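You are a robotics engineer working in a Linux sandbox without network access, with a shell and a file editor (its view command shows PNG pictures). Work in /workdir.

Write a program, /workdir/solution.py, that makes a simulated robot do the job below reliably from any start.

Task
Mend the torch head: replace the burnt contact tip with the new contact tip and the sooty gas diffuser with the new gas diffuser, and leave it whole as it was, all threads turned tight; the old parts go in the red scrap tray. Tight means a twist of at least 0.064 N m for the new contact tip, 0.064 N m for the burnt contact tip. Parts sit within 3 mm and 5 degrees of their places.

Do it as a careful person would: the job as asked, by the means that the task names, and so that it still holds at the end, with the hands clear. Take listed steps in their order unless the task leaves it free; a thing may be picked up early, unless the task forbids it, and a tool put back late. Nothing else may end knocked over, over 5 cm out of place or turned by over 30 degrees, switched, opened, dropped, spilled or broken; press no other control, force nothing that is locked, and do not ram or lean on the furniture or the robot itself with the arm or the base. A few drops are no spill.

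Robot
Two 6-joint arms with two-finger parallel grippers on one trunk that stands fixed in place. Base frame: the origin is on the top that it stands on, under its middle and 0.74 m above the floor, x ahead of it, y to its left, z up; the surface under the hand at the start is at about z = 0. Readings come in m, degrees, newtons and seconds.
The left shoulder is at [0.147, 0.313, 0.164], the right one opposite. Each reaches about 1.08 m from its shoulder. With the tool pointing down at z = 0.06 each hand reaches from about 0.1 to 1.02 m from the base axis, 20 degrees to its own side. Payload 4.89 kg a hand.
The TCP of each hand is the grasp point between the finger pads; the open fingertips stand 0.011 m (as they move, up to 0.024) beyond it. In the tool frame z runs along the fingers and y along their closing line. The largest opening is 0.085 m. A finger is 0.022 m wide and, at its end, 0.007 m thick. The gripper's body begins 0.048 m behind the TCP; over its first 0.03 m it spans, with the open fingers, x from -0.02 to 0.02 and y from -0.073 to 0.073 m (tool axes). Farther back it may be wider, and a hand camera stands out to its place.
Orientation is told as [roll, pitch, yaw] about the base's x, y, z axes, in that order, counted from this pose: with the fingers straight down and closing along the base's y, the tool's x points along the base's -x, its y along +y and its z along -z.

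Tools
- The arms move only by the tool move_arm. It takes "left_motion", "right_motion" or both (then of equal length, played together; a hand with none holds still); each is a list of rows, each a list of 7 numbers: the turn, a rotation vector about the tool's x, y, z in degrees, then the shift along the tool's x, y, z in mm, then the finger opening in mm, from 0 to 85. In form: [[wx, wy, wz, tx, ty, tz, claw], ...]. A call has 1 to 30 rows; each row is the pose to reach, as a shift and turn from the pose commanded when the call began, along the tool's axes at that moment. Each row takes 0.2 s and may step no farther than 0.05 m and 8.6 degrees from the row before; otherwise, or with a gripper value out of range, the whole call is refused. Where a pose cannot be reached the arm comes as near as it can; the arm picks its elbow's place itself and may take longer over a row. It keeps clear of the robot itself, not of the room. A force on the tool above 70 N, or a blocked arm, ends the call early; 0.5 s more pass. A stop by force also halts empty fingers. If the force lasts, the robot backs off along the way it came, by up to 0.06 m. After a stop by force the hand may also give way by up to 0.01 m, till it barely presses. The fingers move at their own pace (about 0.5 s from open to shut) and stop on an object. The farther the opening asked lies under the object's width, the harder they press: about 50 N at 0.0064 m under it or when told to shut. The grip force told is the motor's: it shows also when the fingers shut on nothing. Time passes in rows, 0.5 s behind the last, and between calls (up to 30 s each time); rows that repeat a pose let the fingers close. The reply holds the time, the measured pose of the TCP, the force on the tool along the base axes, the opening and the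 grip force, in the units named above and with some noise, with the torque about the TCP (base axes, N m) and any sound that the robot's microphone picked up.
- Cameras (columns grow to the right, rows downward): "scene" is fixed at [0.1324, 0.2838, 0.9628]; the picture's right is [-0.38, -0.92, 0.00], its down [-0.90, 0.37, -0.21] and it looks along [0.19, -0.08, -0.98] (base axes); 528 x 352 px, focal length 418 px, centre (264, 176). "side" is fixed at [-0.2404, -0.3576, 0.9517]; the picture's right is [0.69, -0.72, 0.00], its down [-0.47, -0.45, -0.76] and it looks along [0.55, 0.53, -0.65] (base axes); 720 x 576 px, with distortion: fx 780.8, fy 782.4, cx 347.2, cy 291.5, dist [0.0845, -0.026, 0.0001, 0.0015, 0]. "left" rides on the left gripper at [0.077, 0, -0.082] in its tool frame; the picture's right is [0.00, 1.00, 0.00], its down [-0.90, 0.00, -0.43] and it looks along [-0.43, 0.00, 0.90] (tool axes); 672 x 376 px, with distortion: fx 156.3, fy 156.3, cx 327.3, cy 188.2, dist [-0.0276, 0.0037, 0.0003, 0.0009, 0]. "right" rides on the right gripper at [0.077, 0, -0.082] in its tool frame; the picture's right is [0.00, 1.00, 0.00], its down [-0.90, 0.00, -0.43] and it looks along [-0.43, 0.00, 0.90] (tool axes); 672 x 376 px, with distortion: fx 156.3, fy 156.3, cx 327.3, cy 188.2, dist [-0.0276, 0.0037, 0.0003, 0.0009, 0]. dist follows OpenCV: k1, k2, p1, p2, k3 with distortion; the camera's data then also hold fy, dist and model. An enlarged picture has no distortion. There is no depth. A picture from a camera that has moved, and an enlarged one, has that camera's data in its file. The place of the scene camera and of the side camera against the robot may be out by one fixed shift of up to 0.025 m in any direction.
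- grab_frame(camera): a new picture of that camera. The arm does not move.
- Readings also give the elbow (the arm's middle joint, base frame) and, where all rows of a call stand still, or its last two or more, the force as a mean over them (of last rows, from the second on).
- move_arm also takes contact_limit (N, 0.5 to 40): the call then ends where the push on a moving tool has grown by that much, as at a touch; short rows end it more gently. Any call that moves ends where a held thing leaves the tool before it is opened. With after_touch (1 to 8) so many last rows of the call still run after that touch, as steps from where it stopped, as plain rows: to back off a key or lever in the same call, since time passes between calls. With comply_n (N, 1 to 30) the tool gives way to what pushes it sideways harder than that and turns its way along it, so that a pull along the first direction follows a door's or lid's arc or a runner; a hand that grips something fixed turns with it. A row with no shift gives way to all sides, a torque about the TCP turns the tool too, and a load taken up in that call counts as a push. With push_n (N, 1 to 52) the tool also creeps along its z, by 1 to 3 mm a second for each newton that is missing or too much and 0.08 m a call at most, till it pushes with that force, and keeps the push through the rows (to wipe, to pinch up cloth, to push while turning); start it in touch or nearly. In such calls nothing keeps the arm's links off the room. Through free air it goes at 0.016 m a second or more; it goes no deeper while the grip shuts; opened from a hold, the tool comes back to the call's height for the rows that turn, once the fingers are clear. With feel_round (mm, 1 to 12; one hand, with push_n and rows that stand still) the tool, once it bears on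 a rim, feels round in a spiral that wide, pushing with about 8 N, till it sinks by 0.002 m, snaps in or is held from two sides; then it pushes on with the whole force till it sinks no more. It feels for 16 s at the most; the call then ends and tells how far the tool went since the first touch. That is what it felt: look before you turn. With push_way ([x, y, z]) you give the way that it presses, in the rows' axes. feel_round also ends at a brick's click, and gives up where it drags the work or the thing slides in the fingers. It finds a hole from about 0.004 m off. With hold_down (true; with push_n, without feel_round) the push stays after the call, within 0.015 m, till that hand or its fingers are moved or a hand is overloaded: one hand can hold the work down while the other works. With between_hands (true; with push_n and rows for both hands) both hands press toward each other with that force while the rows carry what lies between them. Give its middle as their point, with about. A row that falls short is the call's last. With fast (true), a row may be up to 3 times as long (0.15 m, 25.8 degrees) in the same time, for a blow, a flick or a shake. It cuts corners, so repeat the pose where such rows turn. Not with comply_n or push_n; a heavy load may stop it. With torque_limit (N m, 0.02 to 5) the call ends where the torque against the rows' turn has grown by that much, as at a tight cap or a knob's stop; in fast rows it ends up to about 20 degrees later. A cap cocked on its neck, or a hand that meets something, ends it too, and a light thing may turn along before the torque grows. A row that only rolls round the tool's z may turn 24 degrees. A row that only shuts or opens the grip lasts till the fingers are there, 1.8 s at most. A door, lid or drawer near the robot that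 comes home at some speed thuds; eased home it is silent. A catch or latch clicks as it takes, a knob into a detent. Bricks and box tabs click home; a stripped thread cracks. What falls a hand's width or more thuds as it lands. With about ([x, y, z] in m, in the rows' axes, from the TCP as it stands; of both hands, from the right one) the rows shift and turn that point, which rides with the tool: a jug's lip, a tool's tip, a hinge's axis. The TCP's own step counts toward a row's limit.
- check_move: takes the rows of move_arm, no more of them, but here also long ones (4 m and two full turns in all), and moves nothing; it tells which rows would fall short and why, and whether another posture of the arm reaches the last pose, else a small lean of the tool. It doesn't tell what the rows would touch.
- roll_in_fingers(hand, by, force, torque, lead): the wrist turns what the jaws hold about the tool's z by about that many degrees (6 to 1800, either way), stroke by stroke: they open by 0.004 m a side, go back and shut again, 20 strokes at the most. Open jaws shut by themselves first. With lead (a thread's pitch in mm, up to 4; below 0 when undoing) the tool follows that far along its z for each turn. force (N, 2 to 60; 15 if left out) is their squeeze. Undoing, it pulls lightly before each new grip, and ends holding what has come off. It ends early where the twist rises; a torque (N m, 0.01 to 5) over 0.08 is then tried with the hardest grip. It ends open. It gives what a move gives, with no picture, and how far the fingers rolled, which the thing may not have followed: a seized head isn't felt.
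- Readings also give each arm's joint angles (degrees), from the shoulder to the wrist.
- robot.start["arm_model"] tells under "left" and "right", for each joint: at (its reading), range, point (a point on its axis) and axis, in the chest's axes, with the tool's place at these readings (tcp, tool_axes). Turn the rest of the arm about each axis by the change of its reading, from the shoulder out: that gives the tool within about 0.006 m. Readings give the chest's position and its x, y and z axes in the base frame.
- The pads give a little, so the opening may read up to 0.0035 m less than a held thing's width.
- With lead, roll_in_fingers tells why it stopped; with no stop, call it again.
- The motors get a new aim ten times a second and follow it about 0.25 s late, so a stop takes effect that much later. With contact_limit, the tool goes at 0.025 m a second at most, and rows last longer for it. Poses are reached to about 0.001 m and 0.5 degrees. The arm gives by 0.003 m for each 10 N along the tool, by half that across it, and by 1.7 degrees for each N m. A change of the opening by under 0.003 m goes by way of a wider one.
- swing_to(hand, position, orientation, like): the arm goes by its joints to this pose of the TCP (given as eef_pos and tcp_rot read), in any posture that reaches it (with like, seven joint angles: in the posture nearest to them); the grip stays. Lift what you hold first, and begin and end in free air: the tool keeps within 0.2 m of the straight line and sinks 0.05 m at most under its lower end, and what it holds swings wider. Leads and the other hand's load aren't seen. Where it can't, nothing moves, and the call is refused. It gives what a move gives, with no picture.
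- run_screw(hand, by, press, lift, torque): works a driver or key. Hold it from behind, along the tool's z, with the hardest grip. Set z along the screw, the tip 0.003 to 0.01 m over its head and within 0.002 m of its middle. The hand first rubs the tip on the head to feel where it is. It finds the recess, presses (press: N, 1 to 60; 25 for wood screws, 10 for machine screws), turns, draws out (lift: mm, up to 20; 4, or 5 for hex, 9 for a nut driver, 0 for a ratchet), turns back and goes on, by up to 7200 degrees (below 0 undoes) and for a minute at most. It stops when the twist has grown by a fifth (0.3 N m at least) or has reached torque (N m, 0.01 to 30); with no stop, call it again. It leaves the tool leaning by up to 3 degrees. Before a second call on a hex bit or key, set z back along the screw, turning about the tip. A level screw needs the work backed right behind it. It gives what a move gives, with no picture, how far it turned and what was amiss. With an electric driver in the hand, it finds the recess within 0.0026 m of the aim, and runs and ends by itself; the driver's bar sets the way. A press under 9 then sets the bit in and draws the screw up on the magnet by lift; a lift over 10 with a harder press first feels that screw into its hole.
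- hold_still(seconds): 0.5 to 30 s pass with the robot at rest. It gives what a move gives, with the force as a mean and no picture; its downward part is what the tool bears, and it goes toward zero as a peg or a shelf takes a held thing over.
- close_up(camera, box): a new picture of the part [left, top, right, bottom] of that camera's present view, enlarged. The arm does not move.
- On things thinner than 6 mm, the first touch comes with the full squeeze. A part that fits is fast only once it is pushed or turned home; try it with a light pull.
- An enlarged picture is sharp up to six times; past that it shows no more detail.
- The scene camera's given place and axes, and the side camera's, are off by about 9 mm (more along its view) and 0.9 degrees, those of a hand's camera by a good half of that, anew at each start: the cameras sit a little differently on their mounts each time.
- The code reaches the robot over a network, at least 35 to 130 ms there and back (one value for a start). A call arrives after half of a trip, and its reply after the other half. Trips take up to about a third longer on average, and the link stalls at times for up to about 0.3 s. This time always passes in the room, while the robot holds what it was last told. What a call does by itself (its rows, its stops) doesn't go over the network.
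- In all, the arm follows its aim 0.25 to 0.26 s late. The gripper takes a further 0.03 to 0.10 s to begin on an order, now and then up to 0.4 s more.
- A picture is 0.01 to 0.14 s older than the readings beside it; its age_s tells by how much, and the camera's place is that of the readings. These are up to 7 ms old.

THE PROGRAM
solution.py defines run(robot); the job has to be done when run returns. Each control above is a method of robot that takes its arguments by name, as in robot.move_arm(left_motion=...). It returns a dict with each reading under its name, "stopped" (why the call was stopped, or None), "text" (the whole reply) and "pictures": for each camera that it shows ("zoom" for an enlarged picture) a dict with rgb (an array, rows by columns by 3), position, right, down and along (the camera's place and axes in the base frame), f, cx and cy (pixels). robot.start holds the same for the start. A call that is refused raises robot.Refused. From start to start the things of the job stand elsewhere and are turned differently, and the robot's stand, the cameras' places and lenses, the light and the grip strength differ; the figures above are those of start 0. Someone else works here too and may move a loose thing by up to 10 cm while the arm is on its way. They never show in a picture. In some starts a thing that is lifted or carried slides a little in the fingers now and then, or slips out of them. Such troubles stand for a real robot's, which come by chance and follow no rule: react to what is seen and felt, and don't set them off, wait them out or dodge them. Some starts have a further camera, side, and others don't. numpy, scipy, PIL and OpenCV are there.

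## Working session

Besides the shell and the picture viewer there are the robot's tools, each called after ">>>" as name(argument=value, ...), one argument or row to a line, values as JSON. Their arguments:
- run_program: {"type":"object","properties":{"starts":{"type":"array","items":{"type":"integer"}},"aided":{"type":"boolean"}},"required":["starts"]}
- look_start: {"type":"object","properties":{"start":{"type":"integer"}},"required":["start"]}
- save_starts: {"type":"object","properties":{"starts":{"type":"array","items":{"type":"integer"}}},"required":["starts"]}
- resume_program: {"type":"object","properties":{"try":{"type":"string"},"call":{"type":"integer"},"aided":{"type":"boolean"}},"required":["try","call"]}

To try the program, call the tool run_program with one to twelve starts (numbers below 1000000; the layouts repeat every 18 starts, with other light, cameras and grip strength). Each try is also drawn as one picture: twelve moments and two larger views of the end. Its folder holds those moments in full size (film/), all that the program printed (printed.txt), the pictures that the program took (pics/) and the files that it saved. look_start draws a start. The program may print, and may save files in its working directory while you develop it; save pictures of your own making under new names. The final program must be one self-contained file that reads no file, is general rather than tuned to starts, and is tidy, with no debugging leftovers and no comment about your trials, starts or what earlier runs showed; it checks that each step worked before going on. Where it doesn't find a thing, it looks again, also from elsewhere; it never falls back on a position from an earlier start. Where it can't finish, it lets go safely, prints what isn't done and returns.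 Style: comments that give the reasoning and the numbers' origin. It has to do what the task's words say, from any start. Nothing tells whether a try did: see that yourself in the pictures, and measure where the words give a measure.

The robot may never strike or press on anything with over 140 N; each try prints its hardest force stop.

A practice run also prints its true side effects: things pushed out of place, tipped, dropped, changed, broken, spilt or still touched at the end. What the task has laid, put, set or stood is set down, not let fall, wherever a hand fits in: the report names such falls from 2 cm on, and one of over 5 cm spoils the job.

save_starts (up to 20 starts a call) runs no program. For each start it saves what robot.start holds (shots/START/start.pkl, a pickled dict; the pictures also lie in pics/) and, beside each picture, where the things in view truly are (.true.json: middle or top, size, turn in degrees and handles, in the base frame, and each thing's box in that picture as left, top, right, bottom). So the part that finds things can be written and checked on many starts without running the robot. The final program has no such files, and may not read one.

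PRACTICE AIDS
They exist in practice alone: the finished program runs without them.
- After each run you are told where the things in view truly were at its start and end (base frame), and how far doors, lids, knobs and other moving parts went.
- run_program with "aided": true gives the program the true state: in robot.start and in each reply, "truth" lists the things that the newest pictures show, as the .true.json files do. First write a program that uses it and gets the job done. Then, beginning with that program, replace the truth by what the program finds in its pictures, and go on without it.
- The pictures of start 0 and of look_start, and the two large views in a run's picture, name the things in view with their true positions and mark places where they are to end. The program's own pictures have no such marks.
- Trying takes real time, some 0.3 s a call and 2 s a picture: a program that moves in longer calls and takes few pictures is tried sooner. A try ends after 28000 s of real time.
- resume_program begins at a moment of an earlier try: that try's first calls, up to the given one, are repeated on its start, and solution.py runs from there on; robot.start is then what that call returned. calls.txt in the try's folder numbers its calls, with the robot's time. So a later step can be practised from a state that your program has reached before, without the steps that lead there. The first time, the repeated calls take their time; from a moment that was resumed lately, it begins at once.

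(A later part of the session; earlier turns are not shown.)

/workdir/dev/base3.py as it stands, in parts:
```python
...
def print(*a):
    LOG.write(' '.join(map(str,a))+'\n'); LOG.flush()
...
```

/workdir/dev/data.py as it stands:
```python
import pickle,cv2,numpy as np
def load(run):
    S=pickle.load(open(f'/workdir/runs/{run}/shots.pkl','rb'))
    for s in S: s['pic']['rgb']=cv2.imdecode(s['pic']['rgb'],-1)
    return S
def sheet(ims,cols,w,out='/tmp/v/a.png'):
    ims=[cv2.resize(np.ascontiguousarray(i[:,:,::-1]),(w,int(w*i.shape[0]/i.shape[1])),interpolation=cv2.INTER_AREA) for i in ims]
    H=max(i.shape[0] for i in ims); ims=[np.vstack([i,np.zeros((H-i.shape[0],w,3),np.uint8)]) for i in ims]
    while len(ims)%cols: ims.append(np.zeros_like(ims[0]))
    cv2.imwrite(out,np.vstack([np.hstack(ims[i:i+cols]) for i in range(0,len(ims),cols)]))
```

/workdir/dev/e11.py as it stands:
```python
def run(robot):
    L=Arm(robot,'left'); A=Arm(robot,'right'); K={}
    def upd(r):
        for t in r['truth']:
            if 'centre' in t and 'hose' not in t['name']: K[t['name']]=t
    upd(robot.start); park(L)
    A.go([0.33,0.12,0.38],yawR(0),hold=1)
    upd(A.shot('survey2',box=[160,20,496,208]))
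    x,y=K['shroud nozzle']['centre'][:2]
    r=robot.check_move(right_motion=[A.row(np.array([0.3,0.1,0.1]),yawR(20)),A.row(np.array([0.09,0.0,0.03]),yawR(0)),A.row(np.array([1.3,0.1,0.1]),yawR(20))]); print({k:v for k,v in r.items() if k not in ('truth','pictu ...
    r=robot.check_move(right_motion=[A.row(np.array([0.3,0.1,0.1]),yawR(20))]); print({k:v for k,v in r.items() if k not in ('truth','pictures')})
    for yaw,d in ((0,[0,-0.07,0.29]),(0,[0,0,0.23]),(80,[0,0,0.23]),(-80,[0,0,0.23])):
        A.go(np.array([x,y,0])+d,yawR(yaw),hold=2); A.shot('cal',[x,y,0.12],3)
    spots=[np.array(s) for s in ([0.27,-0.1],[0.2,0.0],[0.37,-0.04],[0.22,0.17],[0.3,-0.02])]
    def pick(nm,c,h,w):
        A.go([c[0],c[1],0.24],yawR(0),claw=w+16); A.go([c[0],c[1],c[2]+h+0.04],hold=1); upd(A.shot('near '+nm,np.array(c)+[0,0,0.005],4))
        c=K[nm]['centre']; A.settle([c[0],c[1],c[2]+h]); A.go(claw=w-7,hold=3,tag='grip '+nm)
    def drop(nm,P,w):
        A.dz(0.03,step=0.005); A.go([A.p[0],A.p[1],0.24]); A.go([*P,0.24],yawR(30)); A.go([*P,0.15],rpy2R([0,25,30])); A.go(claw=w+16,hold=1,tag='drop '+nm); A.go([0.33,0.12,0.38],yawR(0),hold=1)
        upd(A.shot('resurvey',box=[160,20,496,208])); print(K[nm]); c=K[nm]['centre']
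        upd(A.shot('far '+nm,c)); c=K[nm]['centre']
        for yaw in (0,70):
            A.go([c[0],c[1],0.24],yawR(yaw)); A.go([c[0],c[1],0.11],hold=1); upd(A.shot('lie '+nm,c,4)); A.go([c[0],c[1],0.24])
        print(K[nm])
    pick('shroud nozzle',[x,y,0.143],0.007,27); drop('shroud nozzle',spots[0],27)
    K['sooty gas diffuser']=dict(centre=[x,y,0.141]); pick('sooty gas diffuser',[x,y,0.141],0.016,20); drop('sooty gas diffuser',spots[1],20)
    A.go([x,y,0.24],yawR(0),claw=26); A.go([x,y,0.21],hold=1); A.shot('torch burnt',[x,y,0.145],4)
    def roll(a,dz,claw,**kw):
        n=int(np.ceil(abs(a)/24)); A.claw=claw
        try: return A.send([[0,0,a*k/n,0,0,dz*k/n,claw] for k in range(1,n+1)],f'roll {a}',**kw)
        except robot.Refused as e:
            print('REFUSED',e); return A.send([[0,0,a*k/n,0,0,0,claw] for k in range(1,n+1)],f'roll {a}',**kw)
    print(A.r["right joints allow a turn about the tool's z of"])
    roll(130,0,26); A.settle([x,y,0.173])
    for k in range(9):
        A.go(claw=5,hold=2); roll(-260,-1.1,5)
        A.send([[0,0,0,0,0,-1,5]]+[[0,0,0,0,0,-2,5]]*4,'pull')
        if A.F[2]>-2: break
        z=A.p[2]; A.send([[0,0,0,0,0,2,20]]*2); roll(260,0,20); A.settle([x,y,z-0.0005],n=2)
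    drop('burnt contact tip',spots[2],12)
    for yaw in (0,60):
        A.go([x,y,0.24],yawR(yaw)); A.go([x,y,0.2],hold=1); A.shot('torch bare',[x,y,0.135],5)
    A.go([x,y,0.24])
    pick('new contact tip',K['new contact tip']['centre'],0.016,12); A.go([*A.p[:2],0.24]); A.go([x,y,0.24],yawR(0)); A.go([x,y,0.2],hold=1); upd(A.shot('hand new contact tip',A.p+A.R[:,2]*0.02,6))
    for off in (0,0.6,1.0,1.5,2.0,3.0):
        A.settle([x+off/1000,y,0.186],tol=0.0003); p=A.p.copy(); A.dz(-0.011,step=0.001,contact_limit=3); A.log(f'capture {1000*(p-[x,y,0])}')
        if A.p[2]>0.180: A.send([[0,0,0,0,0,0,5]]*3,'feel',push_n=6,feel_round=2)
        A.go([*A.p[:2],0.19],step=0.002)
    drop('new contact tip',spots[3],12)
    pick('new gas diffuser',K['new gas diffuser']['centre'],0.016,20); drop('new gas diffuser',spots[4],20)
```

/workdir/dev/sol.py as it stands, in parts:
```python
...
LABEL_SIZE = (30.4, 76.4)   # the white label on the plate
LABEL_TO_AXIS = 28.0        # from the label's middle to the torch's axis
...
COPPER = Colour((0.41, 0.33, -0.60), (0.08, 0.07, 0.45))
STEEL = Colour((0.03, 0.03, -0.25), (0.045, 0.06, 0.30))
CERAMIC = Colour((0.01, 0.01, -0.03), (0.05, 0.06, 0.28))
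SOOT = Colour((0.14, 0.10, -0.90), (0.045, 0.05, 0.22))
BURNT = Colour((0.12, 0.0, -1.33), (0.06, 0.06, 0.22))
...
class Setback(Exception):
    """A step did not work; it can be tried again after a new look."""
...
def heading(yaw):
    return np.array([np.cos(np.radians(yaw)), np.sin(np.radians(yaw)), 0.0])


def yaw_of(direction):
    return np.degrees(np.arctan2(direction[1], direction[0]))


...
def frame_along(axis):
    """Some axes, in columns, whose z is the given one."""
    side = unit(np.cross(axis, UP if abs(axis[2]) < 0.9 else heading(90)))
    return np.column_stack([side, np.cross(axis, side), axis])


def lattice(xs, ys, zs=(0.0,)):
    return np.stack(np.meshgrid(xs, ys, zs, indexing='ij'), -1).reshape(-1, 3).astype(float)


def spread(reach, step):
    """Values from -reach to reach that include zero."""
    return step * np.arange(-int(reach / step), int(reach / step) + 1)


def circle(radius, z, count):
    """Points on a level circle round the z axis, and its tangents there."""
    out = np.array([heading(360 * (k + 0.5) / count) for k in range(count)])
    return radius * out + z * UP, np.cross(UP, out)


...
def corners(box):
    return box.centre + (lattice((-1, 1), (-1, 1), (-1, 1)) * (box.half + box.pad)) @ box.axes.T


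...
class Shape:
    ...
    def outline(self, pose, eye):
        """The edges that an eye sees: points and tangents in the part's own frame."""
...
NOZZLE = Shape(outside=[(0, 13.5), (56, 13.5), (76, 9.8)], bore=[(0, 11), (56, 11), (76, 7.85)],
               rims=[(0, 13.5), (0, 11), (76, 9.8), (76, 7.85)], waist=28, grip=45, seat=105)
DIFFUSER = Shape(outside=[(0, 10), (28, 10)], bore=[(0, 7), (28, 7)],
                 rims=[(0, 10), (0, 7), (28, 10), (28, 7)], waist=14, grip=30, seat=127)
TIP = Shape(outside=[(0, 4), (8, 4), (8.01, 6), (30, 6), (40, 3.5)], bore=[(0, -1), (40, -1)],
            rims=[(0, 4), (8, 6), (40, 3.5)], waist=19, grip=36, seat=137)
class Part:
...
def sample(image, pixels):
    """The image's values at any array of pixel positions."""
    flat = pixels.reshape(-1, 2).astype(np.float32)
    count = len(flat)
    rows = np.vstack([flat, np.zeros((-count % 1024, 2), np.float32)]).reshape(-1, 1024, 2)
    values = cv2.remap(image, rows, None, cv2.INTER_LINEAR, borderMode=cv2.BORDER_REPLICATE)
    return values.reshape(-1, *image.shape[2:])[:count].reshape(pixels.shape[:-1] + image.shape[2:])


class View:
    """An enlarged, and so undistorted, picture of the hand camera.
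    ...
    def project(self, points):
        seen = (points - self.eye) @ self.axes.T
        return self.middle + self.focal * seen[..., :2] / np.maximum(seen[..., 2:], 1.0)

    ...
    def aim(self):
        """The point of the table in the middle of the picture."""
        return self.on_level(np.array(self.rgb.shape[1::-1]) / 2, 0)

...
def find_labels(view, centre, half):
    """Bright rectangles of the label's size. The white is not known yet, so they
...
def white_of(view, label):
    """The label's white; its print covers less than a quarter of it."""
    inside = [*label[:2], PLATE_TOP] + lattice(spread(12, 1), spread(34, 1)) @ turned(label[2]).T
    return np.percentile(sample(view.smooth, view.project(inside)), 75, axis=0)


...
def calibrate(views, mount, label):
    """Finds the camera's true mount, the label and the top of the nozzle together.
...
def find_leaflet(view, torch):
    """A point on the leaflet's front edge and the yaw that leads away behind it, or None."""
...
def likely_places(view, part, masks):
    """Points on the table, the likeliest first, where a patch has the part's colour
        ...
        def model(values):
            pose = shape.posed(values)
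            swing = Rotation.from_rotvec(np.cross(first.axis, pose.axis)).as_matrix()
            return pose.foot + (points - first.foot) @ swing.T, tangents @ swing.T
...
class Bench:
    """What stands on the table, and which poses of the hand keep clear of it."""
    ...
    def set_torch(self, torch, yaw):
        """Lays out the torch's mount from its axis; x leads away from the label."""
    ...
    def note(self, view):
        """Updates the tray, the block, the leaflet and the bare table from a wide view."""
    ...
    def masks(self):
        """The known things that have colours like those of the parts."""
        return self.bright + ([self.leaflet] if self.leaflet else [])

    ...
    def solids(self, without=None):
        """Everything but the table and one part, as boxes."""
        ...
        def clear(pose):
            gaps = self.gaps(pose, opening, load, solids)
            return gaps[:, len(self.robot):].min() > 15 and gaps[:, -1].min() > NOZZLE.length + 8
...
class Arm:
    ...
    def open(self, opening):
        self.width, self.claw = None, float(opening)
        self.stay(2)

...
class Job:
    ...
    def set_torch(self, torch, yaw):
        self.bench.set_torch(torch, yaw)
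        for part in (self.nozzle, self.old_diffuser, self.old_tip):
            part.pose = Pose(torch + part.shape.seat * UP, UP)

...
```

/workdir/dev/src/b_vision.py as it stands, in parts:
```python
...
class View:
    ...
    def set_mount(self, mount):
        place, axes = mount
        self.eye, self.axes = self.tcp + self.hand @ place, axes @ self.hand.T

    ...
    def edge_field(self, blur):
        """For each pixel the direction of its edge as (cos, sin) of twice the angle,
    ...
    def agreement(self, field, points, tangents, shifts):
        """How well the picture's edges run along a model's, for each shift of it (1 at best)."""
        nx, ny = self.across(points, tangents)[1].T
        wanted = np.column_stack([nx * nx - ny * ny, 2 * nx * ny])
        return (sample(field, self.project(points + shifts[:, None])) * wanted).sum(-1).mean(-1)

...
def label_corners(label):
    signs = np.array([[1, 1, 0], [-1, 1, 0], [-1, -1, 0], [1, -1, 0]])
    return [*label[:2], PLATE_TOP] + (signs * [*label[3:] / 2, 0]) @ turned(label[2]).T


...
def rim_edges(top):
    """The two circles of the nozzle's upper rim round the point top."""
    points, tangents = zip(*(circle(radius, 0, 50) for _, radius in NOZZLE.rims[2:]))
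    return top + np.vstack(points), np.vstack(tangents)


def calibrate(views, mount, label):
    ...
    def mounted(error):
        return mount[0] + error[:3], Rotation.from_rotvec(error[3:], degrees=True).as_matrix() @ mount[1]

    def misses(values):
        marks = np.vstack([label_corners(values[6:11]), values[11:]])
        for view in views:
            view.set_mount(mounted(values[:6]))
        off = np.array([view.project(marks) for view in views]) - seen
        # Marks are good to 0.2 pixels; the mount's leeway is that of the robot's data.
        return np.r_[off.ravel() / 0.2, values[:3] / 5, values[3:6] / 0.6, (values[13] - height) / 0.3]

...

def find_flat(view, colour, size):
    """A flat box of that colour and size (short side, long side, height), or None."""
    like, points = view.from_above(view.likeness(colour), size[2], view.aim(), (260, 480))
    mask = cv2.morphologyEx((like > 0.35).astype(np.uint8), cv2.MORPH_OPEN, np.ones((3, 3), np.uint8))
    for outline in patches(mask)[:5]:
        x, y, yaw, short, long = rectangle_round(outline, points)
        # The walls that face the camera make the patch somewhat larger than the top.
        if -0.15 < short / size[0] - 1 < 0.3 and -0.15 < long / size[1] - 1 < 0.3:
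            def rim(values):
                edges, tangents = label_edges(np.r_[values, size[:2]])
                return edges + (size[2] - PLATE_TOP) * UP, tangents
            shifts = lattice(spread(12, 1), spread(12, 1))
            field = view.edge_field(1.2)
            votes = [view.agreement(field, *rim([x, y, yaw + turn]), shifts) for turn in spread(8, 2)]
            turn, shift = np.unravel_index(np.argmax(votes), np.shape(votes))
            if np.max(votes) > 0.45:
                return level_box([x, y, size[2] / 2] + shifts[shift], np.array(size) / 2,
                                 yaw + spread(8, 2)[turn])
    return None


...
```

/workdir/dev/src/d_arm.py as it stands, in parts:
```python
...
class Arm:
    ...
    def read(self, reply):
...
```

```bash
                        self.look_for(part, place, 6)
            if self.bench.tray and all(part.pose for part in parts):
                return
        lost = [part.name for part in parts if part.pose is None] or ['tray']
        raise Setback('not found: ' + ', '.join(lost))

    def take_stock(self):
        self.survey([self.new_tip, self.new_diffuser])

    def look_for(self, part, place, zoom):
        match = match_resting(self.camera.look(place, zoom), part, place, self.bench.floor_under)
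        part.pose = match.pose if is_seen(match) else None

    def look_on_torch(self, part):
        torch = self.bench.torch
        self.travel(np.r_[torch + 225 * UP, 0, 0])
        match = match_on_torch(self.camera.look(torch + 152 * UP, 4), part, torch)
        part.pose = Pose(torch + match.pose.foot[2] * UP, UP) if is_seen(match) else None

    def find(self, part):
        """Makes sure of the part's place with a close look; searches if it is not there."""
        over_torch = np.hypot(*(self.arm.tcp - self.bench.torch)[:2]) < 25
        if self.bench.on_torch(part) or (part.pose is None and over_torch):
            self.look_on_torch(part)
            if part.pose:
                return
        for yaw in (0, 90, -90):
            if part.pose is None:
                self.survey([part])
            centre = part.shape.centre(part.pose)
            self.look_over(centre, yaw)
            self.look_for(part, centre, 4)
            if part.pose:
                return
        raise Setback(f'the {part.name} does not show from close by')

    def find_tray(self):
        """A new look at the tray, which someone may have moved."""
        last = self.bench.tray
        if last:
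            self.look_over(last.centre + 100 * UP, 0, ahead=55)
            self.bench.tray = None
            self.bench.note(self.camera.look_ahead())
        if self.bench.tray is None:
            self.survey([])

    def check_grip(self):
        """Sees where the part is in the fingers by now: it may have slid."""
        if abs(self.held.axis[1]) < 0.5:
            shape = self.part.shape
            view = self.camera.look(shape.centre(self.held), 3 if shape is NOZZLE else 5, own_frame=True)
            match = match_in_hand(view, self.part, self.held)
            if match.met > 0.45:
                self.held = match.pose

    # -- taking and leaving things

    def grip(self, part):
        held = held_pose(part, self.arm.tcp, self.arm.axes)
        self.arm.grip(width_of(part.shape, held))
        self.part, self.held, part.pose = part, held, None

    def release(self):
        part, arm = self.part, self.arm
        part.pose = transformed(self.held, arm.axes, arm.tcp)
        opening, self.part, self.held = opening_for(part.shape, self.held), None, None
        arm.open(opening)

    def pick_up(self, part):
        """Ends with the part in the fingers and lifted clear, wherever it was."""
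        if self.part is part:
            return
        self.find(part)
        if self.bench.on_torch(part):
            self.take_from_torch(part)
            return
        goal = self.first_in_reach(self.bench.grips(part))
        part.missed.append(goal[3:])
        self.arm.open(opening_for(part.shape, held_pose(part, goal[:3], hand_axes(*goal[3:]))))
        self.travel(goal)
        self.come_down(goal)
        self.arm.settle(goal)
        self.grip(part)
        self.rise()
        part.missed.clear()

    def put_down(self, spots):
        """Lowers the part on one of the spots until it touches, and only then lets go."""
        part = self.part
        goal = self.first_in_reach(self.bench.puts(part, self.held, spots))
        centre = transformed(Pose(part.shape.centre(self.held), UP), hand_axes(*goal[3:]), goal[:3]).foot
        self.travel(goal)
        self.check_grip()
        tilt = min((way[0] for way in ways_to_rest(self.held)), key=lambda way: abs(way - goal[4]))
        if abs(tilt - goal[4]) > 8:
            raise Setback(f'the {part.name} has pivoted in the fingers')
        goal = pose_to_put(self.held, centre, part.shape, goal[3], tilt)
        self.come_down(goal + [0, 0, 4, 0, 0])
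        if not self.arm.lower(goal[2] - 6, 1, force=3):
            raise Setback(f'there is no floor under the {part.name}')
        self.release()
        self.rise()

    def set_aside(self, part):
        self.pick_up(part)
        self.put_down(self.bench.free_spots(self.arm.tcp))

    def scrap(self, part):
        """Ends once the part is seen inside the tray."""
        if self.part is None:
            self.find_tray()
            self.find(part)
            if self.bench.in_tray(part):
                return
        self.pick_up(part)
        self.find_tray()
        self.put_down(self.bench.tray_spots())
        self.find_tray()
        self.find(part)
        if not self.bench.in_tray(part):
            raise Setback(f'the {part.name} is not in the tray')

    # -- at the torch

    def take_off(self, part):
        if self.part is not part:
            self.find(part)
            if self.bench.on_torch(part):
                self.take_from_torch(part)

    def take_from_torch(self, part):
        shape, arm = part.shape, self.arm
        arm.open(2 * shape.radius + PLAY)
        if shape is TIP:
            self.unscrew(part)
        else:
            goal = np.r_[part.pose.foot + shape.grip * UP, 0, 0]
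            self.travel(goal)
            self.come_down(goal)
            arm.settle(goal)
            self.grip(part)
        self.draw_off()

    def draw_off(self):
        """Lifts the held part along the torch's axis until its foot is over the tip's
        point. Short steps keep it in line; the nozzle lets go at about 12 N."""
        arm = self.arm
        arm.follow([arm.at_height(arm.tcp[2] + 10)], 2)
        arm.follow([arm.at_height(max(TIP.seat + TIP.length + 6 - self.held.foot[2], arm.tcp[2]))], 4)

    def stroke_start(self, way):
        """The pose in which to grip a tip on its thread for a stroke clockwise (1) or back (-1).
        The thread takes it through 6 mm, so one height serves for all strokes."""
        torch = self.bench.torch
        height = (TIP.seat + THREAD_START) / 2 + TIP.grip
        return np.r_[torch + height * UP, self.bench.bearing(torch) + way * STROKE / 2, 0]

    def regrip(self, tip, way):
        """Lets go of a tip on its thread, turns the wrist back and grips it again."""
        start = self.stroke_start(way)
        self.release()
        self.arm.roll(self.arm.pose[3] - start[3], 24)
        self.arm.settle(start)
        self.grip(tip)

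    def unscrew(self, tip):
        """Stroke by stroke, with a light pull before each new grip: once the tip is
        off its thread it would fall over if it were let go."""
        arm, start = self.arm, self.stroke_start(-1)
        self.travel(start)
        self.come_down(start)
        arm.settle(start)
        self.grip(tip)
        for _ in range(10):     # the thread has four turns, or six strokes
            arm.roll(-STROKE, 16, PITCH)
            if arm.comes_up(3):
                return
            self.regrip(tip, -1)
        self.release()
        raise Setback(f'the {tip.name} does not come off its thread')

    def bring_to_torch(self, part, yaw):
        """Ends with the part straight in the fingers and in line over the torch. Returns
        a function that gives the hand pose for any height of the part's foot."""
        shape, torch = part.shape, self.bench.torch

        def pose_for(height):
            tilt = 0.0 if shape is TIP else ways_to_rest(self.held)[0][0]
            return np.r_[torch + height * UP - hand_axes(yaw, tilt) @ self.held.foot, yaw, tilt]

        for _ in range(5):
            self.pick_up(part)
            if is_straight(shape, self.held):
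                self.travel(pose_for(HOLDER_TOP))
                self.check_grip()
            if is_straight(shape, self.held):
                return pose_for
            self.set_aside(part)
        raise Setback(f'the {part.name} does not sit straight in the fingers')

    def foot_height(self):
        return transformed(self.held, self.arm.axes, self.arm.tcp).foot[2]

    def slide_down(self, height, slack):
        """Lowers the held part until its foot is within slack of that height. Where it
        catches on a rim on the way, the hand feels round for the fit."""
        for _ in range(5):
            self.arm.lower(self.arm.tcp[2] - self.foot_height() + height - 2, 1.5)
            if self.foot_height() < height + slack:
                return
            self.arm.feel_round()
        self.draw_off()
        raise Setback(f'the {self.part.name} does not go on')

    def let_go_and_check(self, part):
        """Leaves the part on the torch and sees that it sits at its proper height."""
        self.release()
        self.rise()
        self.look_on_torch(part)
        if part.pose is None or abs(part.pose.foot[2] - part.shape.seat) > 2:
            raise Setback(f'the {part.name} is not home')

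    def screw_in(self, tip):
        arm = self.arm
        pose_for = self.bring_to_torch(tip, self.stroke_start(1)[3])
        self.come_down(pose_for(HOLDER_TOP + 3))
        arm.settle(pose_for(HOLDER_TOP + 3))
        self.slide_down(THREAD_START, 1.2)
        arm.send([[0, 0, 0, 0, 0, 1.5, arm.claw]])     # about 4 N, for the thread to bite
        arm.roll(STROKE, 8, PITCH, torque_limit=0.1)
        if arm.comes_up(3):
            self.draw_off()
            raise Setback('the thread has not caught')
        for _ in range(10):
            self.regrip(tip, 1)
            if self.tighten():
                self.let_go_and_check(tip)
                return
        self.release()
        raise Setback(f'the {tip.name} does not come tight')

    def tighten(self):
        """One stroke; tells whether the tip is tight. The twist grows by 0.006 N m a degree,
        so the stroke stops at its first rise, and steps of 4 degrees do the rest, with
        the twist measured at rest after each."""
        arm = self.arm
        end = arm.pose[3] - STROKE
        while arm.pose[3] > end + 4 and arm.roll(min(arm.pose[3] - end, STROKE), 8, PITCH, torque_limit=0.06):
            for _ in range(10):
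                arm.roll(4, 2)
                twists = []
                for _ in range(3):
                    arm.rest()
                    twists.append(arm.twist)
                if np.mean(twists) >= TIGHT:
                    print(f'the new tip is tight at {np.mean(twists):.2f} N m')
                    return True
        return False

    def put_over_tip(self, part):
        """Slides the diffuser or the nozzle down the torch to its seat."""
        pose_for = self.bring_to_torch(part, 0.0)
        over = pose_for(TIP.seat + TIP.length + 3)
        self.come_down(over)
        self.arm.settle(over)
        if part.shape is NOZZLE:
            self.slide_down(NOZZLE.seat, 6)
            self.click_home()
        else:
            self.slide_down(part.shape.seat, 1.5)
        self.let_go_and_check(part)

    def click_home(self):
        """The nozzle clicks on at up to 10 N and holds 12 N: a pull of half that tests it."""
        for force in (14, 20, 26):
            self.arm.lower(self.arm.tcp[2] - self.foot_height() + NOZZLE.seat - force / 2.5, 1, force)
            if self.foot_height() < NOZZLE.seat + 1.5 and not self.arm.comes_up(2):
                return
        self.draw_off()
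        raise Setback('the nozzle does not click on')

    # -- the whole

    def recover(self):
        """After a setback: gets the hand clear, with the part if it still holds it."""
        if self.arm.width is None:
            self.part = self.held = None
            self.arm.open(max(self.arm.claw, min(self.arm.opening + PLAY, MAX_OPENING)))
        self.rise()

    def attempt(self, name, action, *parts):
        """Does a step, again after each setback. Tells whether it worked."""
        for count in range(TRIES):
            try:
                if count:
                    self.recover()
                action(*parts)
                return True
            except Setback as why:
                print(f'{name}: {why}')
        return False

    def free_the_hand(self):
        if self.part:
            self.attempt('put the part down', lambda: self.part and self.set_aside(self.part))


def run(robot):
    job = Job(robot)
    scrapping = [('put the sooty diffuser in the tray', job.scrap, job.old_diffuser),
                 ('put the burnt tip in the tray', job.scrap, job.old_tip)]
    steps = [('move the left arm aside', job.clear_the_way),
             ('find the torch', job.measure_torch),
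             ('find the new parts and the tray', job.take_stock),
             ('pull the nozzle off', job.take_off, job.nozzle),
             ('set the nozzle aside', job.set_aside, job.nozzle),
             ('take the sooty diffuser off', job.take_off, job.old_diffuser),
             scrapping[0],
             ('unscrew the burnt tip', job.take_off, job.old_tip),
             scrapping[1],
             ('screw the new tip in', job.screw_in, job.new_tip),
             ('put the new diffuser on', job.put_over_tip, job.new_diffuser),
             ('click the nozzle on', job.put_over_tip, job.nozzle)]
    undone = []
    for index, step in enumerate(steps):
        if not job.attempt(*step):
            job.free_the_hand()
            if step not in scrapping:   # the torch can be mended even with an old part astray
                undone = steps[index:]
                break
    # The tray may have been moved since: the old parts count only if they are in it now.
    for step in scrapping:
        if step not in undone and not job.attempt(*step):
            job.free_the_hand()
            undone.append(step)
    job.attempt('move the hand clear', lambda: (job.recover(), job.travel(LOOKOUTS[0])))
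    for step in undone:
        print('not done:', step[0])
    if not undone:
        print('done: the torch head is mended and the old parts are in the tray')
EOF
sed -i 's/^from collections import namedtuple$/import heapq\nfrom collections import namedtuple\nfrom functools import lru_cache\nfrom itertools import islice, product/' a_head.py
cat > ../build.py <<'EOF'
import sys,glob
src=''.join(open(f).read() for f in sorted(glob.glob('/workdir/dev/src/*.py')))
open('/workdir/dev/sol.py','w').write(src)
if len(sys.argv)>1:
    out=src
    if sys.argv[1]!='clean':
        for f in sys.argv[1:]: out+='\n\n'+open('/workdir/dev/'+f).read()
    open('/workdir/solution.py','w').write(out)
print(len(src.split('\n')),'lines')
EOF
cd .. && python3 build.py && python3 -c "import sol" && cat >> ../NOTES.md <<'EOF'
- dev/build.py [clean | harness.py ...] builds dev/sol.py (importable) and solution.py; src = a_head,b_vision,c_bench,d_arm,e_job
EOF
```

```text
1431 lines
```

```bash
cd /workdir/dev && cat > off.py <<'EOF'
import pickle,time,sys
from sol import *
from data import load,sheet
np.set_printoptions(precision=2,suppress=True,linewidth=170)
FLIP=np.diag([-1.,1,-1])
RUNS=['012_start%d'%k for k in (0,1,2,5,7,10,13,16)]+['014_start%d'%k for k in (2,3,5)]
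def parts():
    return {'shroud nozzle':Part('nozzle',NOZZLE,STEEL),'sooty gas diffuser':Part('sd',DIFFUSER,SOOT,True),'burnt contact tip':Part('bt',TIP,BURNT,True),'new gas diffuser':Part('nd',DIFFUSER,CERAMIC),'new contact tip':Part('nt',TIP,COPPER)}
def tr(s,name):
    for t in s['truth'] or []:
        if t['name']==name and 'centre' in t: return t
def mk(s,mount,white=None,own=False):
    return View(s['pic'],np.zeros(3) if own else 1000*s['p'],np.eye(3) if own else s['R']@FLIP,mount,white)
def setup(run):
    S=load(run); s=[x for x in S if x['tag']=='survey2'][0]; H=s['R']@FLIP; pic=s['pic']
    mount=(H.T@(1000*pic['position']-1000*s['p']),np.array([pic[a] for a in ('right','down','along')])@H)
    v=mk(s,mount); labels=find_labels(v,v.aim(),(260,400))
    views=[mk(x,mount) for x in S if x['tag']=='cal']
    m,label,top=calibrate(views,mount,labels[0])
    whites=[white_of(x,label) for x in views]
    start=pickle.load(open('/workdir/shots/0/start.pkl','rb'))
    b=Bench(start,[]); b.set_torch(top*[1,1,0],label[2])
    return S,m,np.max(whites,0),b,dict(n=len(labels),label=label,top=top,whites=np.array(whites),w0=white_of(mk(s,m),label),dm=m[0]-mount[0])
def draw(v,part,pose,txt='',sc=3):
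    P,T=part.shape.outline(pose,v.eye); P=pose.foot+P@frame_along(pose.axis).T
    uv=v.project(P); c=uv.mean(0); h=int(max(np.ptp(uv,axis=0))/2+15); sc=300/(2*h)
    M=np.array([[sc,0,-(c[0]-h)*sc],[0,sc,-(c[1]-h)*sc]],float)
    im=np.clip(cv2.warpAffine(v.rgb,M,(300,300),flags=cv2.INTER_CUBIC)*1.35,0,255).astype(np.uint8)
    for p in uv@M[:,:2].T+M[:,2]: cv2.circle(im,(int(p[0]*16),int(p[1]*16)),12,(0,255,0),-1,cv2.LINE_AA,4)
    cv2.putText(im,txt,(2,12),0,0.42,(255,255,0),1)
    return im
EOF
cat > /tmp/o1.py <<'EOF'
import sys; sys.path.insert(0,'/workdir/dev')
from off import *
ims=[]
for run in RUNS:
    t=time.time(); S,m,white,b,info=setup(run)
    s=[x for x in S if x['tag']=='survey2'][0]; v=mk(s,m,white); b.note(v)
    print(run,f'{time.time()-t:.1f}s',info['n'],info['label'],info['top'],info['dm'],'whites G',info['whites'][:,1],info['w0'][1].round())
    for nm,box in (('red scrap tray',b.tray),('wooden tip block',b.block)):
        T=tr(s,nm); print('   ',nm,None if box is None else (box.centre-1000*np.array(T['centre']),((yaw_of(box.axes[:,0])-T['yaw']+45)%90-45).round(1)))
    T=tr(s,'torch leaflet'); print('    leaflet',find_leaflet(v,b.torch),T['centre'],T['yaw'],len(b.bare))
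    P=parts()
    for nm,p in P.items():
        L=likely_places(v,p,b.masks()); T=tr(s,nm)
        print('   ',nm,len(L),[l[:2].round().tolist() for l in L[:4]],T and T['centre'])
    im=v.rgb.astype(np.uint8).copy()
    for q in v.project(b.bare): cv2.circle(im,tuple(int(a) for a in q),1,(0,255,0),-1)
    for box in b.solids():
        cv2.polylines(im,[cv2.convexHull(np.clip(v.project(corners(box)),-3000,3000).astype(np.int32))],True,(255,0,255),1)
    ims.append(im)
sheet(ims,3,640)
EOF
rm -f /tmp/v/a.png; python3 /tmp/o1.py
```

```text
012_start0 2.9s 3 [357.21 195.13  -0.12  30.16  76.  ] [385.05 195.07 180.97] [-2.22  1.77 -2.86] whites G [183.29 184.15 193.48] 177.0Traceback (most recent call last):
  File "/tmp/o1.py", line 9, in <module>
    T=tr(s,nm); print('   ',nm,None if box is None else (box.centre-1000*np.array(T['centre']),((yaw_of(box.axes[:,0])-T['yaw']+45)%90-45).round(1)))
                                                                                  ~^^^^^^^^^^
TypeError: 'NoneType' object is not subscriptable
```

View /tmp/v/a.png

```text
The path /tmp/v/a.png does not exist. Please provide a valid path.
```

```bash
cd /workdir/dev && python3 - <<'EOF'
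s=open('/tmp/o1.py').read()
s=s.replace("v=mk(s,m,white); b.note(v)","v=mk(s,m,white); b.note(v); s=dict(truth=[t for x in S for t in (x['truth'] or [])])")
open('/tmp/o1.py','w').write(s)
EOF
rm -f /tmp/v/a.png; python3 /tmp/o1.py
```

```text
012_start0 2.9s 3 [357.21 195.13  -0.12  30.16  76.  ] [385.05 195.07 180.97] [-2.22  1.77 -2.86] whites G [183.29 184.15 193.48] 177.0
    red scrap tray (array([ 3.17, -4.82,  0.  ]), np.float64(0.3))
    wooden tip block (array([-0.72,  0.94,  0.  ]), np.float64(-0.1))
    leaflet (array([517.55, 129.07,   0.  ]), np.float64(0.23103011689547584)) [0.61, 0.214, 0.133] -90.0 285
    shroud nozzle 4 [[446.0, 338.0], [211.0, -271.0], [467.0, 252.0], [392.0, 203.0]] [0.385, 0.195, 0.143]
    sooty gas diffuser 24 [[109.0, 479.0], [413.0, 225.0], [440.0, 244.0], [145.0, 389.0]] [0.385, 0.195, 0.141]
    burnt contact tip 12 [[72.0, 349.0], [125.0, 385.0], [106.0, 363.0], [403.0, 206.0]] [0.385, 0.195, 0.157]
    new gas diffuser 3 [[212.0, -274.0], [447.0, 340.0], [468.0, 253.0]] [0.444, 0.336, 0.014]
    new contact tip 1 [[343.0, 109.0]] [0.338, 0.11, 0.02]
012_start1 3.0s 3 [356.72 145.24   0.11  30.39  76.67] [385.01 145.3  181.01] [ 6.43 -0.87  1.42] whites G [201.1  200.68 198.22] 197.0
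    red scrap tray (array([-2.66, -1.63,  0.  ]), np.float64(-0.0))
    wooden tip block (array([ 0.16, -1.21,  0.  ]), np.float64(-1.1))
    leaflet (array([519.51, 129.3 ,   0.  ]), np.float64(4.660545482580333)) [0.608, 0.181, 0.133] -85.0 324
    shroud nozzle 4 [[509.0, 376.0], [338.0, 34.0], [392.0, 148.0], [460.0, 176.0]] [0.385, 0.145, 0.143]
    sooty gas diffuser 26 [[112.0, 477.0], [146.0, 407.0], [114.0, 355.0], [223.0, -310.0]] [0.385, 0.145, 0.141]
    burnt contact tip 8 [[78.0, 350.0], [111.0, 366.0], [133.0, 408.0], [85.0, 414.0]] [0.385, 0.145, 0.157]
    new gas diffuser 3 [[509.0, 378.0], [336.0, 36.0], [462.0, 175.0]] [0.336, 0.036, 0.014]
    new contact tip 1 [[428.0, -87.0]] [0.417, -0.073, 0.02]Traceback (most recent call last):
  File "/tmp/o1.py", line 5, in <module>
    t=time.time(); S,m,white,b,info=setup(run)
                                    ~~~~~^^^^^
  File "/workdir/dev/off.py", line 19, in setup
    m,label,top=calibrate(views,mount,labels[0])
                ~~~~~~~~~^^^^^^^^^^^^^^^^^^^^^^^
  File "/workdir/dev/sol.py", line 440, in calibrate
    raise Setback('the rim of the nozzle is not in view')
sol.Setback: the rim of the nozzle is not in view
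```

View /tmp/v/a.png

```text
The path /tmp/v/a.png does not exist. Please provide a valid path.
```

```bash
cd /workdir/dev && cat > /tmp/o2.py <<'EOF'
import sys; sys.path.insert(0,'/workdir/dev')
from off import *
import sol
old=View.fit; ims=[]
def fit(self,model,start,leeway,reaches=(5,3,2,2)):
    r=old(self,model,start,leeway,reaches)
    if model is rim_edges:
        print('  rim',np.array(start),r[0],round(r[1],2))
        uv=self.project(model(r[0])[0]); c=uv.mean(0).astype(int); M=np.array([[3,0,-(c[0]-50)*3],[0,3,-(c[1]-50)*3]],float)
        im=np.clip(cv2.warpAffine(self.rgb,M,(300,300),flags=cv2.INTER_CUBIC)*1.3,0,255).astype(np.uint8)
        for p in uv@M[:,:2].T+M[:,2]: cv2.circle(im,(int(p[0]*16),int(p[1]*16)),12,(0,255,0),-1,cv2.LINE_AA,4)
        ims.append(im)
    return r
View.fit=fit
for run in RUNS[2:]:
    print(run); n=len(ims)
    try: print(setup(run)[4]['top']); del ims[n+1:]
    except Setback as e: print(e)
sheet(ims,6,300)
EOF
rm -f /tmp/v/a.png; python3 /tmp/o2.py | head -80
```

```text
012_start2
  rim [394.95  93.73 181.  ] [389.03  94.06 190.78] 0.96
  rim [388.35 104.53 181.  ] [388.46 105.98 178.35] 0.48
the rim of the nozzle is not in view
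012_start5
  rim [334.66  95.37 181.  ] [331.12  95.13 187.19] 0.99
  rim [333.46  94.77 181.  ] [333.58  91.88 187.07] 0.9
  rim [335.26  95.97 181.  ] [334.2   98.67 186.87] 0.91
  rim [334.79  95.15 181.07] [333.99  94.94 182.45] 0.99
  rim [334.79  95.15 181.07] [334.52  94.53 182.39] 0.9
  rim [334.79  95.15 181.07] [334.71  95.87 182.11] 0.9
[334.79  95.15 181.07]
012_start7
  rim [377.15  94.11 181.  ] [380.57  94.22 174.65] 1.0
  rim [383.75  87.51 181.  ] [384.71  90.67 174.58] 0.83
  rim [381.95 102.51 181.  ] [383.08  99.2  174.58] 0.93
  rim [385.03  95.11 180.99] [385.81  95.06 179.5 ] 1.0
  rim [385.03  95.11 180.99] [385.27  95.98 179.37] 0.82
  rim [385.03  95.11 180.99] [385.28  94.34 179.4 ] 0.94
[385.03  95.11 180.99]
012_start10
  rim [338.25 191.34 181.  ] [336.98 191.37 183.19] 0.99
  rim [339.45 197.34 181.  ] [339.04 195.86 183.31] 0.94
  rim [332.25 191.34 181.  ] [332.13 192.61 183.38] 0.89
  rim [335.15 195.09 181.06] [333.75 195.04 183.44] 0.99
  rim [335.15 195.09 181.06] [334.7  193.69 183.5 ] 0.94
  rim [335.15 195.09 181.06] [334.81 196.68 183.62] 0.9
[335.15 195.09 181.06]
012_start13
  rim [336.51 140.95 181.  ] [338.39 140.75 177.73] 0.99
  rim [339.51 145.15 181.  ] [339.89 146.9  177.83] 0.92
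  rim [331.11 142.75 181.  ] [331.81 141.01 178.03] 0.85
  rim [335.09 144.98 180.99] [335.37 144.92 180.66] 0.99
  rim [335.09 144.98 180.99] [335.09 145.1  180.77] 0.92
  rim [335.09 144.98 180.99] [335.09 144.99 180.89] 0.85
[335.09 144.98 180.99]
012_start16
  rim [383.63  95.32 181.  ] [379.54  95.27 188.4 ] 0.99
  rim [384.23  93.52 181.  ] [383.58  89.72 188.17] 0.89
  rim [384.83  96.52 181.  ] [383.44 100.29 188.51] 0.94
  rim [384.4   94.94 181.19] [379.77  95.08 190.16] 0.99
  rim [385.    94.34 181.19] [383.79  89.68 190.09] 0.9
  rim [385.    95.54 181.19] [383.26 100.14 190.34] 0.94
[384.99  94.94 181.19]
014_start2
  rim [392.38  97.01 181.  ] [388.53  93.97 189.58] 0.99
  rim [394.78  94.61 181.  ] [396.77  94.83 177.79] 0.49
the rim of the nozzle is not in view
014_start3
  rim [383.98  91.72 181.  ] [381.12  88.94 188.93] 0.99
  rim [387.58  89.92 181.  ] [381.3   90.01 191.47] 0.99
  rim [390.58  95.92 181.  ] [390.54  97.08 178.48] 0.55
  rim [379.78  92.32 181.  ] [379.7   90.82 177.71] 0.55
  rim [385.56  95.15 181.24] [384.82  94.88 182.34] 0.99
  rim [385.56  95.15 181.24] [384.9   95.22 182.62] 0.99
  rim [384.96  95.75 181.24] [384.86  94.92 182.46] 0.9
  rim [384.96  94.55 181.24] [385.08  95.4  182.46] 0.9
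[385.04  95.12 181.3 ]
014_start5
  rim [332.01  97.7  181.  ] [330.1   95.93 185.25] 0.98
  rim [334.41  95.9  181.  ] [330.78  95.93 187.2 ] 0.99
  rim [333.21  94.7  181.  ] [333.54  91.47 186.96] 0.89
  rim [335.61  96.5  181.  ] [335.19  98.97 186.49] 0.89
  rim [335.    95.18 180.94] [335.23  95.36 180.46] 0.98
  rim [335.    95.18 180.94] [334.61  95.15 181.42] 0.99
  rim [335.    95.18 180.94] [334.98  95.11 181.21] 0.89
  rim [335.    95.18 180.94] [335.08  95.06 180.77] 0.89
[335.    95.18 180.92]
```

View /tmp/v/a.png

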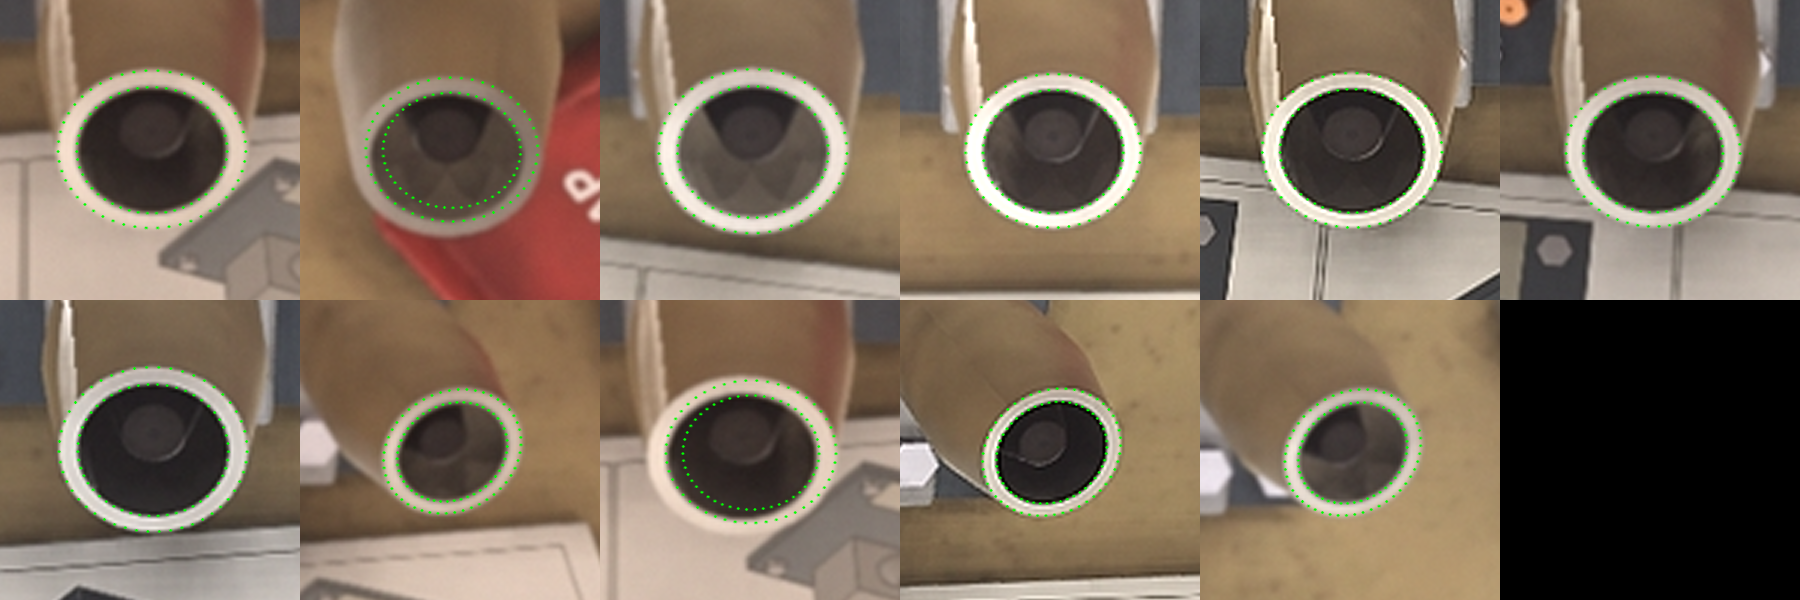

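```bash
cd /workdir/dev && python3 - <<'EOF'
s=open('src/b_vision.py').read()
a=s.index('    def misses(values):'); b=s.index('def find_flat')
s=s[:a]+'''    def marks(label, top):
        return np.vstack([label_corners(label), top + circle(NOZZLE.outside[-1, 1], 0, 4)[0]])

    def misses(values):
        for view in views:
            view.set_mount(mounted(values[:6]))
        off = np.array([view.project(marks(values[6:11], values[11:])) for view in views]) - seen
        # Marks are good to 0.2 pixels; the mount's leeway is that of the robot's data.
        return np.r_[off.ravel() / 0.2, values[:3] / 6, values[3:6] / 0.6,
                     (values[9:11] - LABEL_SIZE) / 0.3, (values[13] - height) / 0.3]

    height = NOZZLE.seat + NOZZLE.length
    values = np.r_[np.zeros(6), label, *label[:2], height]
    for shifts in (lattice(spread(9, 0.7), spread(9, 0.7), spread(18, 3)),
                   lattice(spread(2, 0.5), spread(2, 0.5))):    # a second round with the first one's mount
        seen = []
        for view in views:
            view.set_mount(mounted(values[:6]))
            labels = find_labels(view, values[6:8], (70, 70))
            if not labels:
                raise Setback('the label on the plate is not in view')
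            found = view.fit(label_edges, labels[0], (20,) * 5)[0]
            top = np.r_[found[:2], height] + LABEL_TO_AXIS * heading(found[2])
            votes = view.agreement(view.edge_field(1.5), *rim_edges(top), shifts)
            top, met = view.fit(rim_edges, top + shifts[votes.argmax()], (20, 20, 10), (3, 2, 2))
            if met < 0.6:
                raise Setback('the rim of the nozzle is not in view')
            seen.append(view.project(marks(found, top)))
        values = least_squares(misses, values).x
    if np.sqrt(np.mean(misses(values) ** 2)) > 4:
        raise Setback('the views of the torch do not agree')
    return mounted(values[:6]), values[6:11], values[11:]


'''+s[b:]
open('src/b_vision.py','w').write(s)
EOF
python3 build.py; cat > /tmp/o2.py <<'EOF'
import sys; sys.path.insert(0,'/workdir/dev')
from off import *
import sol
old=View.fit; L=[]
def fit(self,model,start,leeway,reaches=(5,3,2,2)):
    r=old(self,model,start,leeway,reaches)
    if model is rim_edges: L.append((round(r[0][2],1),round(r[1],2)))
    return r
View.fit=fit
ls=sol.least_squares; RM=[]
def ls2(f,x):
    r=ls(f,x); RM.append((np.sqrt(np.mean(r.fun**2)),r.x[3:6])); return r
sol.least_squares=ls2
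for run in RUNS:
    L.clear()
    try: i=setup(run)[4]; print(run,i['top'],i['label'],i['dm'],RM[-1][1],'rms',RM[-1][0].round(2),np.array(L[len(L)//2:]).T.tolist(), min(l[1] for l in L))
    except Setback as e: print(run,e,L)
EOF
python3 /tmp/o2.py
```

```text
1434 lines
012_start0 [385.05 195.07 181.02] [357.11 195.15  -0.16  30.28  76.3 ] [-3.12  1.84 -1.92] [0.27 0.37 0.06] rms 0.49 [[180.9, 181.1, 181.1], [0.9900000095367432, 0.9399999976158142, 0.9300000071525574]] 0.93
012_start1 [385.01 145.28 181.05] [356.87 145.29  -0.    30.25  76.26] [ 7.68 -0.72  0.03] [-0.25  0.11  0.05] rms 0.54 [[181.0, 181.3, 181.0], [1.0, 0.9599999785423279, 0.9399999976158142]] 0.94
012_start2 [384.94  94.97 181.01] [356.76  94.72   0.31  30.45  76.51] [ -3.84   0.15 -10.11] [-0.01 -0.32 -0.07] rms 0.41 [[180.8, 181.3, 180.9], [0.9599999785423279, 0.9100000262260437, 0.8899999856948853]] 0.89
012_start5 [334.79  95.14 181.03] [306.64  94.88   0.39  30.43  76.46] [ 2.87 -0.96 -6.74] [ 0.38 -0.32 -0.27] rms 1.53 [[181.2, 181.2, 181.0], [0.9900000095367432, 0.8899999856948853, 0.9100000262260437]] 0.89
012_start7 [385.04  95.12 181.04] [356.99  95.2   -0.38  30.31  76.3 ] [4.32 1.49 6.56] [0.02 0.24 0.06] rms 0.47 [[181.2, 181.1, 181.0], [1.0, 0.8199999928474426, 0.9399999976158142]] 0.82
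012_start10 [335.16 195.09 181.17] [307.16 194.98   0.35  30.13  76.13] [-0.99  3.05 -1.07] [-0.44 -0.22 -0.04] rms 0.81 [[181.2, 181.3, 181.4], [0.9900000095367432, 0.9399999976158142, 0.8899999856948853]] 0.89
012_start13 [335.09 144.98 181.02] [307.19 145.02  -0.15  30.33  76.35] [-2.78  4.86  3.66] [-0.21  0.25  0.04] rms 0.58 [[180.9, 181.0, 181.1], [0.9900000095367432, 0.9200000166893005, 0.8500000238418579]] 0.85
012_start16 [384.97  95.01 181.33] [356.85  95.02  -0.07  30.28  76.43] [ 5.11 -0.25 -6.58] [ 0.03 -0.08  0.01] rms 1.62 [[182.0, 181.7, 182.1], [0.9900000095367432, 0.8899999856948853, 0.9399999976158142]] 0.89
014_start2 [385.    94.93 180.73] [356.95  94.89  -0.07  30.42  76.35] [ -3.01   0.73 -10.5 ] [-0.09 -0.22 -0.45] rms 0.58 [[180.0, 179.8, 180.5, 179.9], [0.9900000095367432, 0.9599999785423279, 0.8999999761581421, 0.8299999833106995]] 0.83
014_start3 [385.05  95.11 181.41] [356.98  95.12  -0.02  30.17  76.32] [  2.62   2.78 -10.06] [ 0.45 -1.   -0.56] rms 0.89 [[182.0, 182.1, 182.0, 182.0], [0.9900000095367432, 0.9900000095367432, 0.8999999761581421, 0.8999999761581421]] 0.9
014_start5 [334.99  95.18 180.88] [306.86  95.27  -0.3   30.44  76.44] [ 3.32 -0.75 -6.55] [ 0.31 -0.06 -0.93] rms 0.66 [[180.1, 181.0, 180.8, 180.4], [0.9800000190734863, 0.9900000095367432, 0.8899999856948853, 0.8999999761581421]] 0.89
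```

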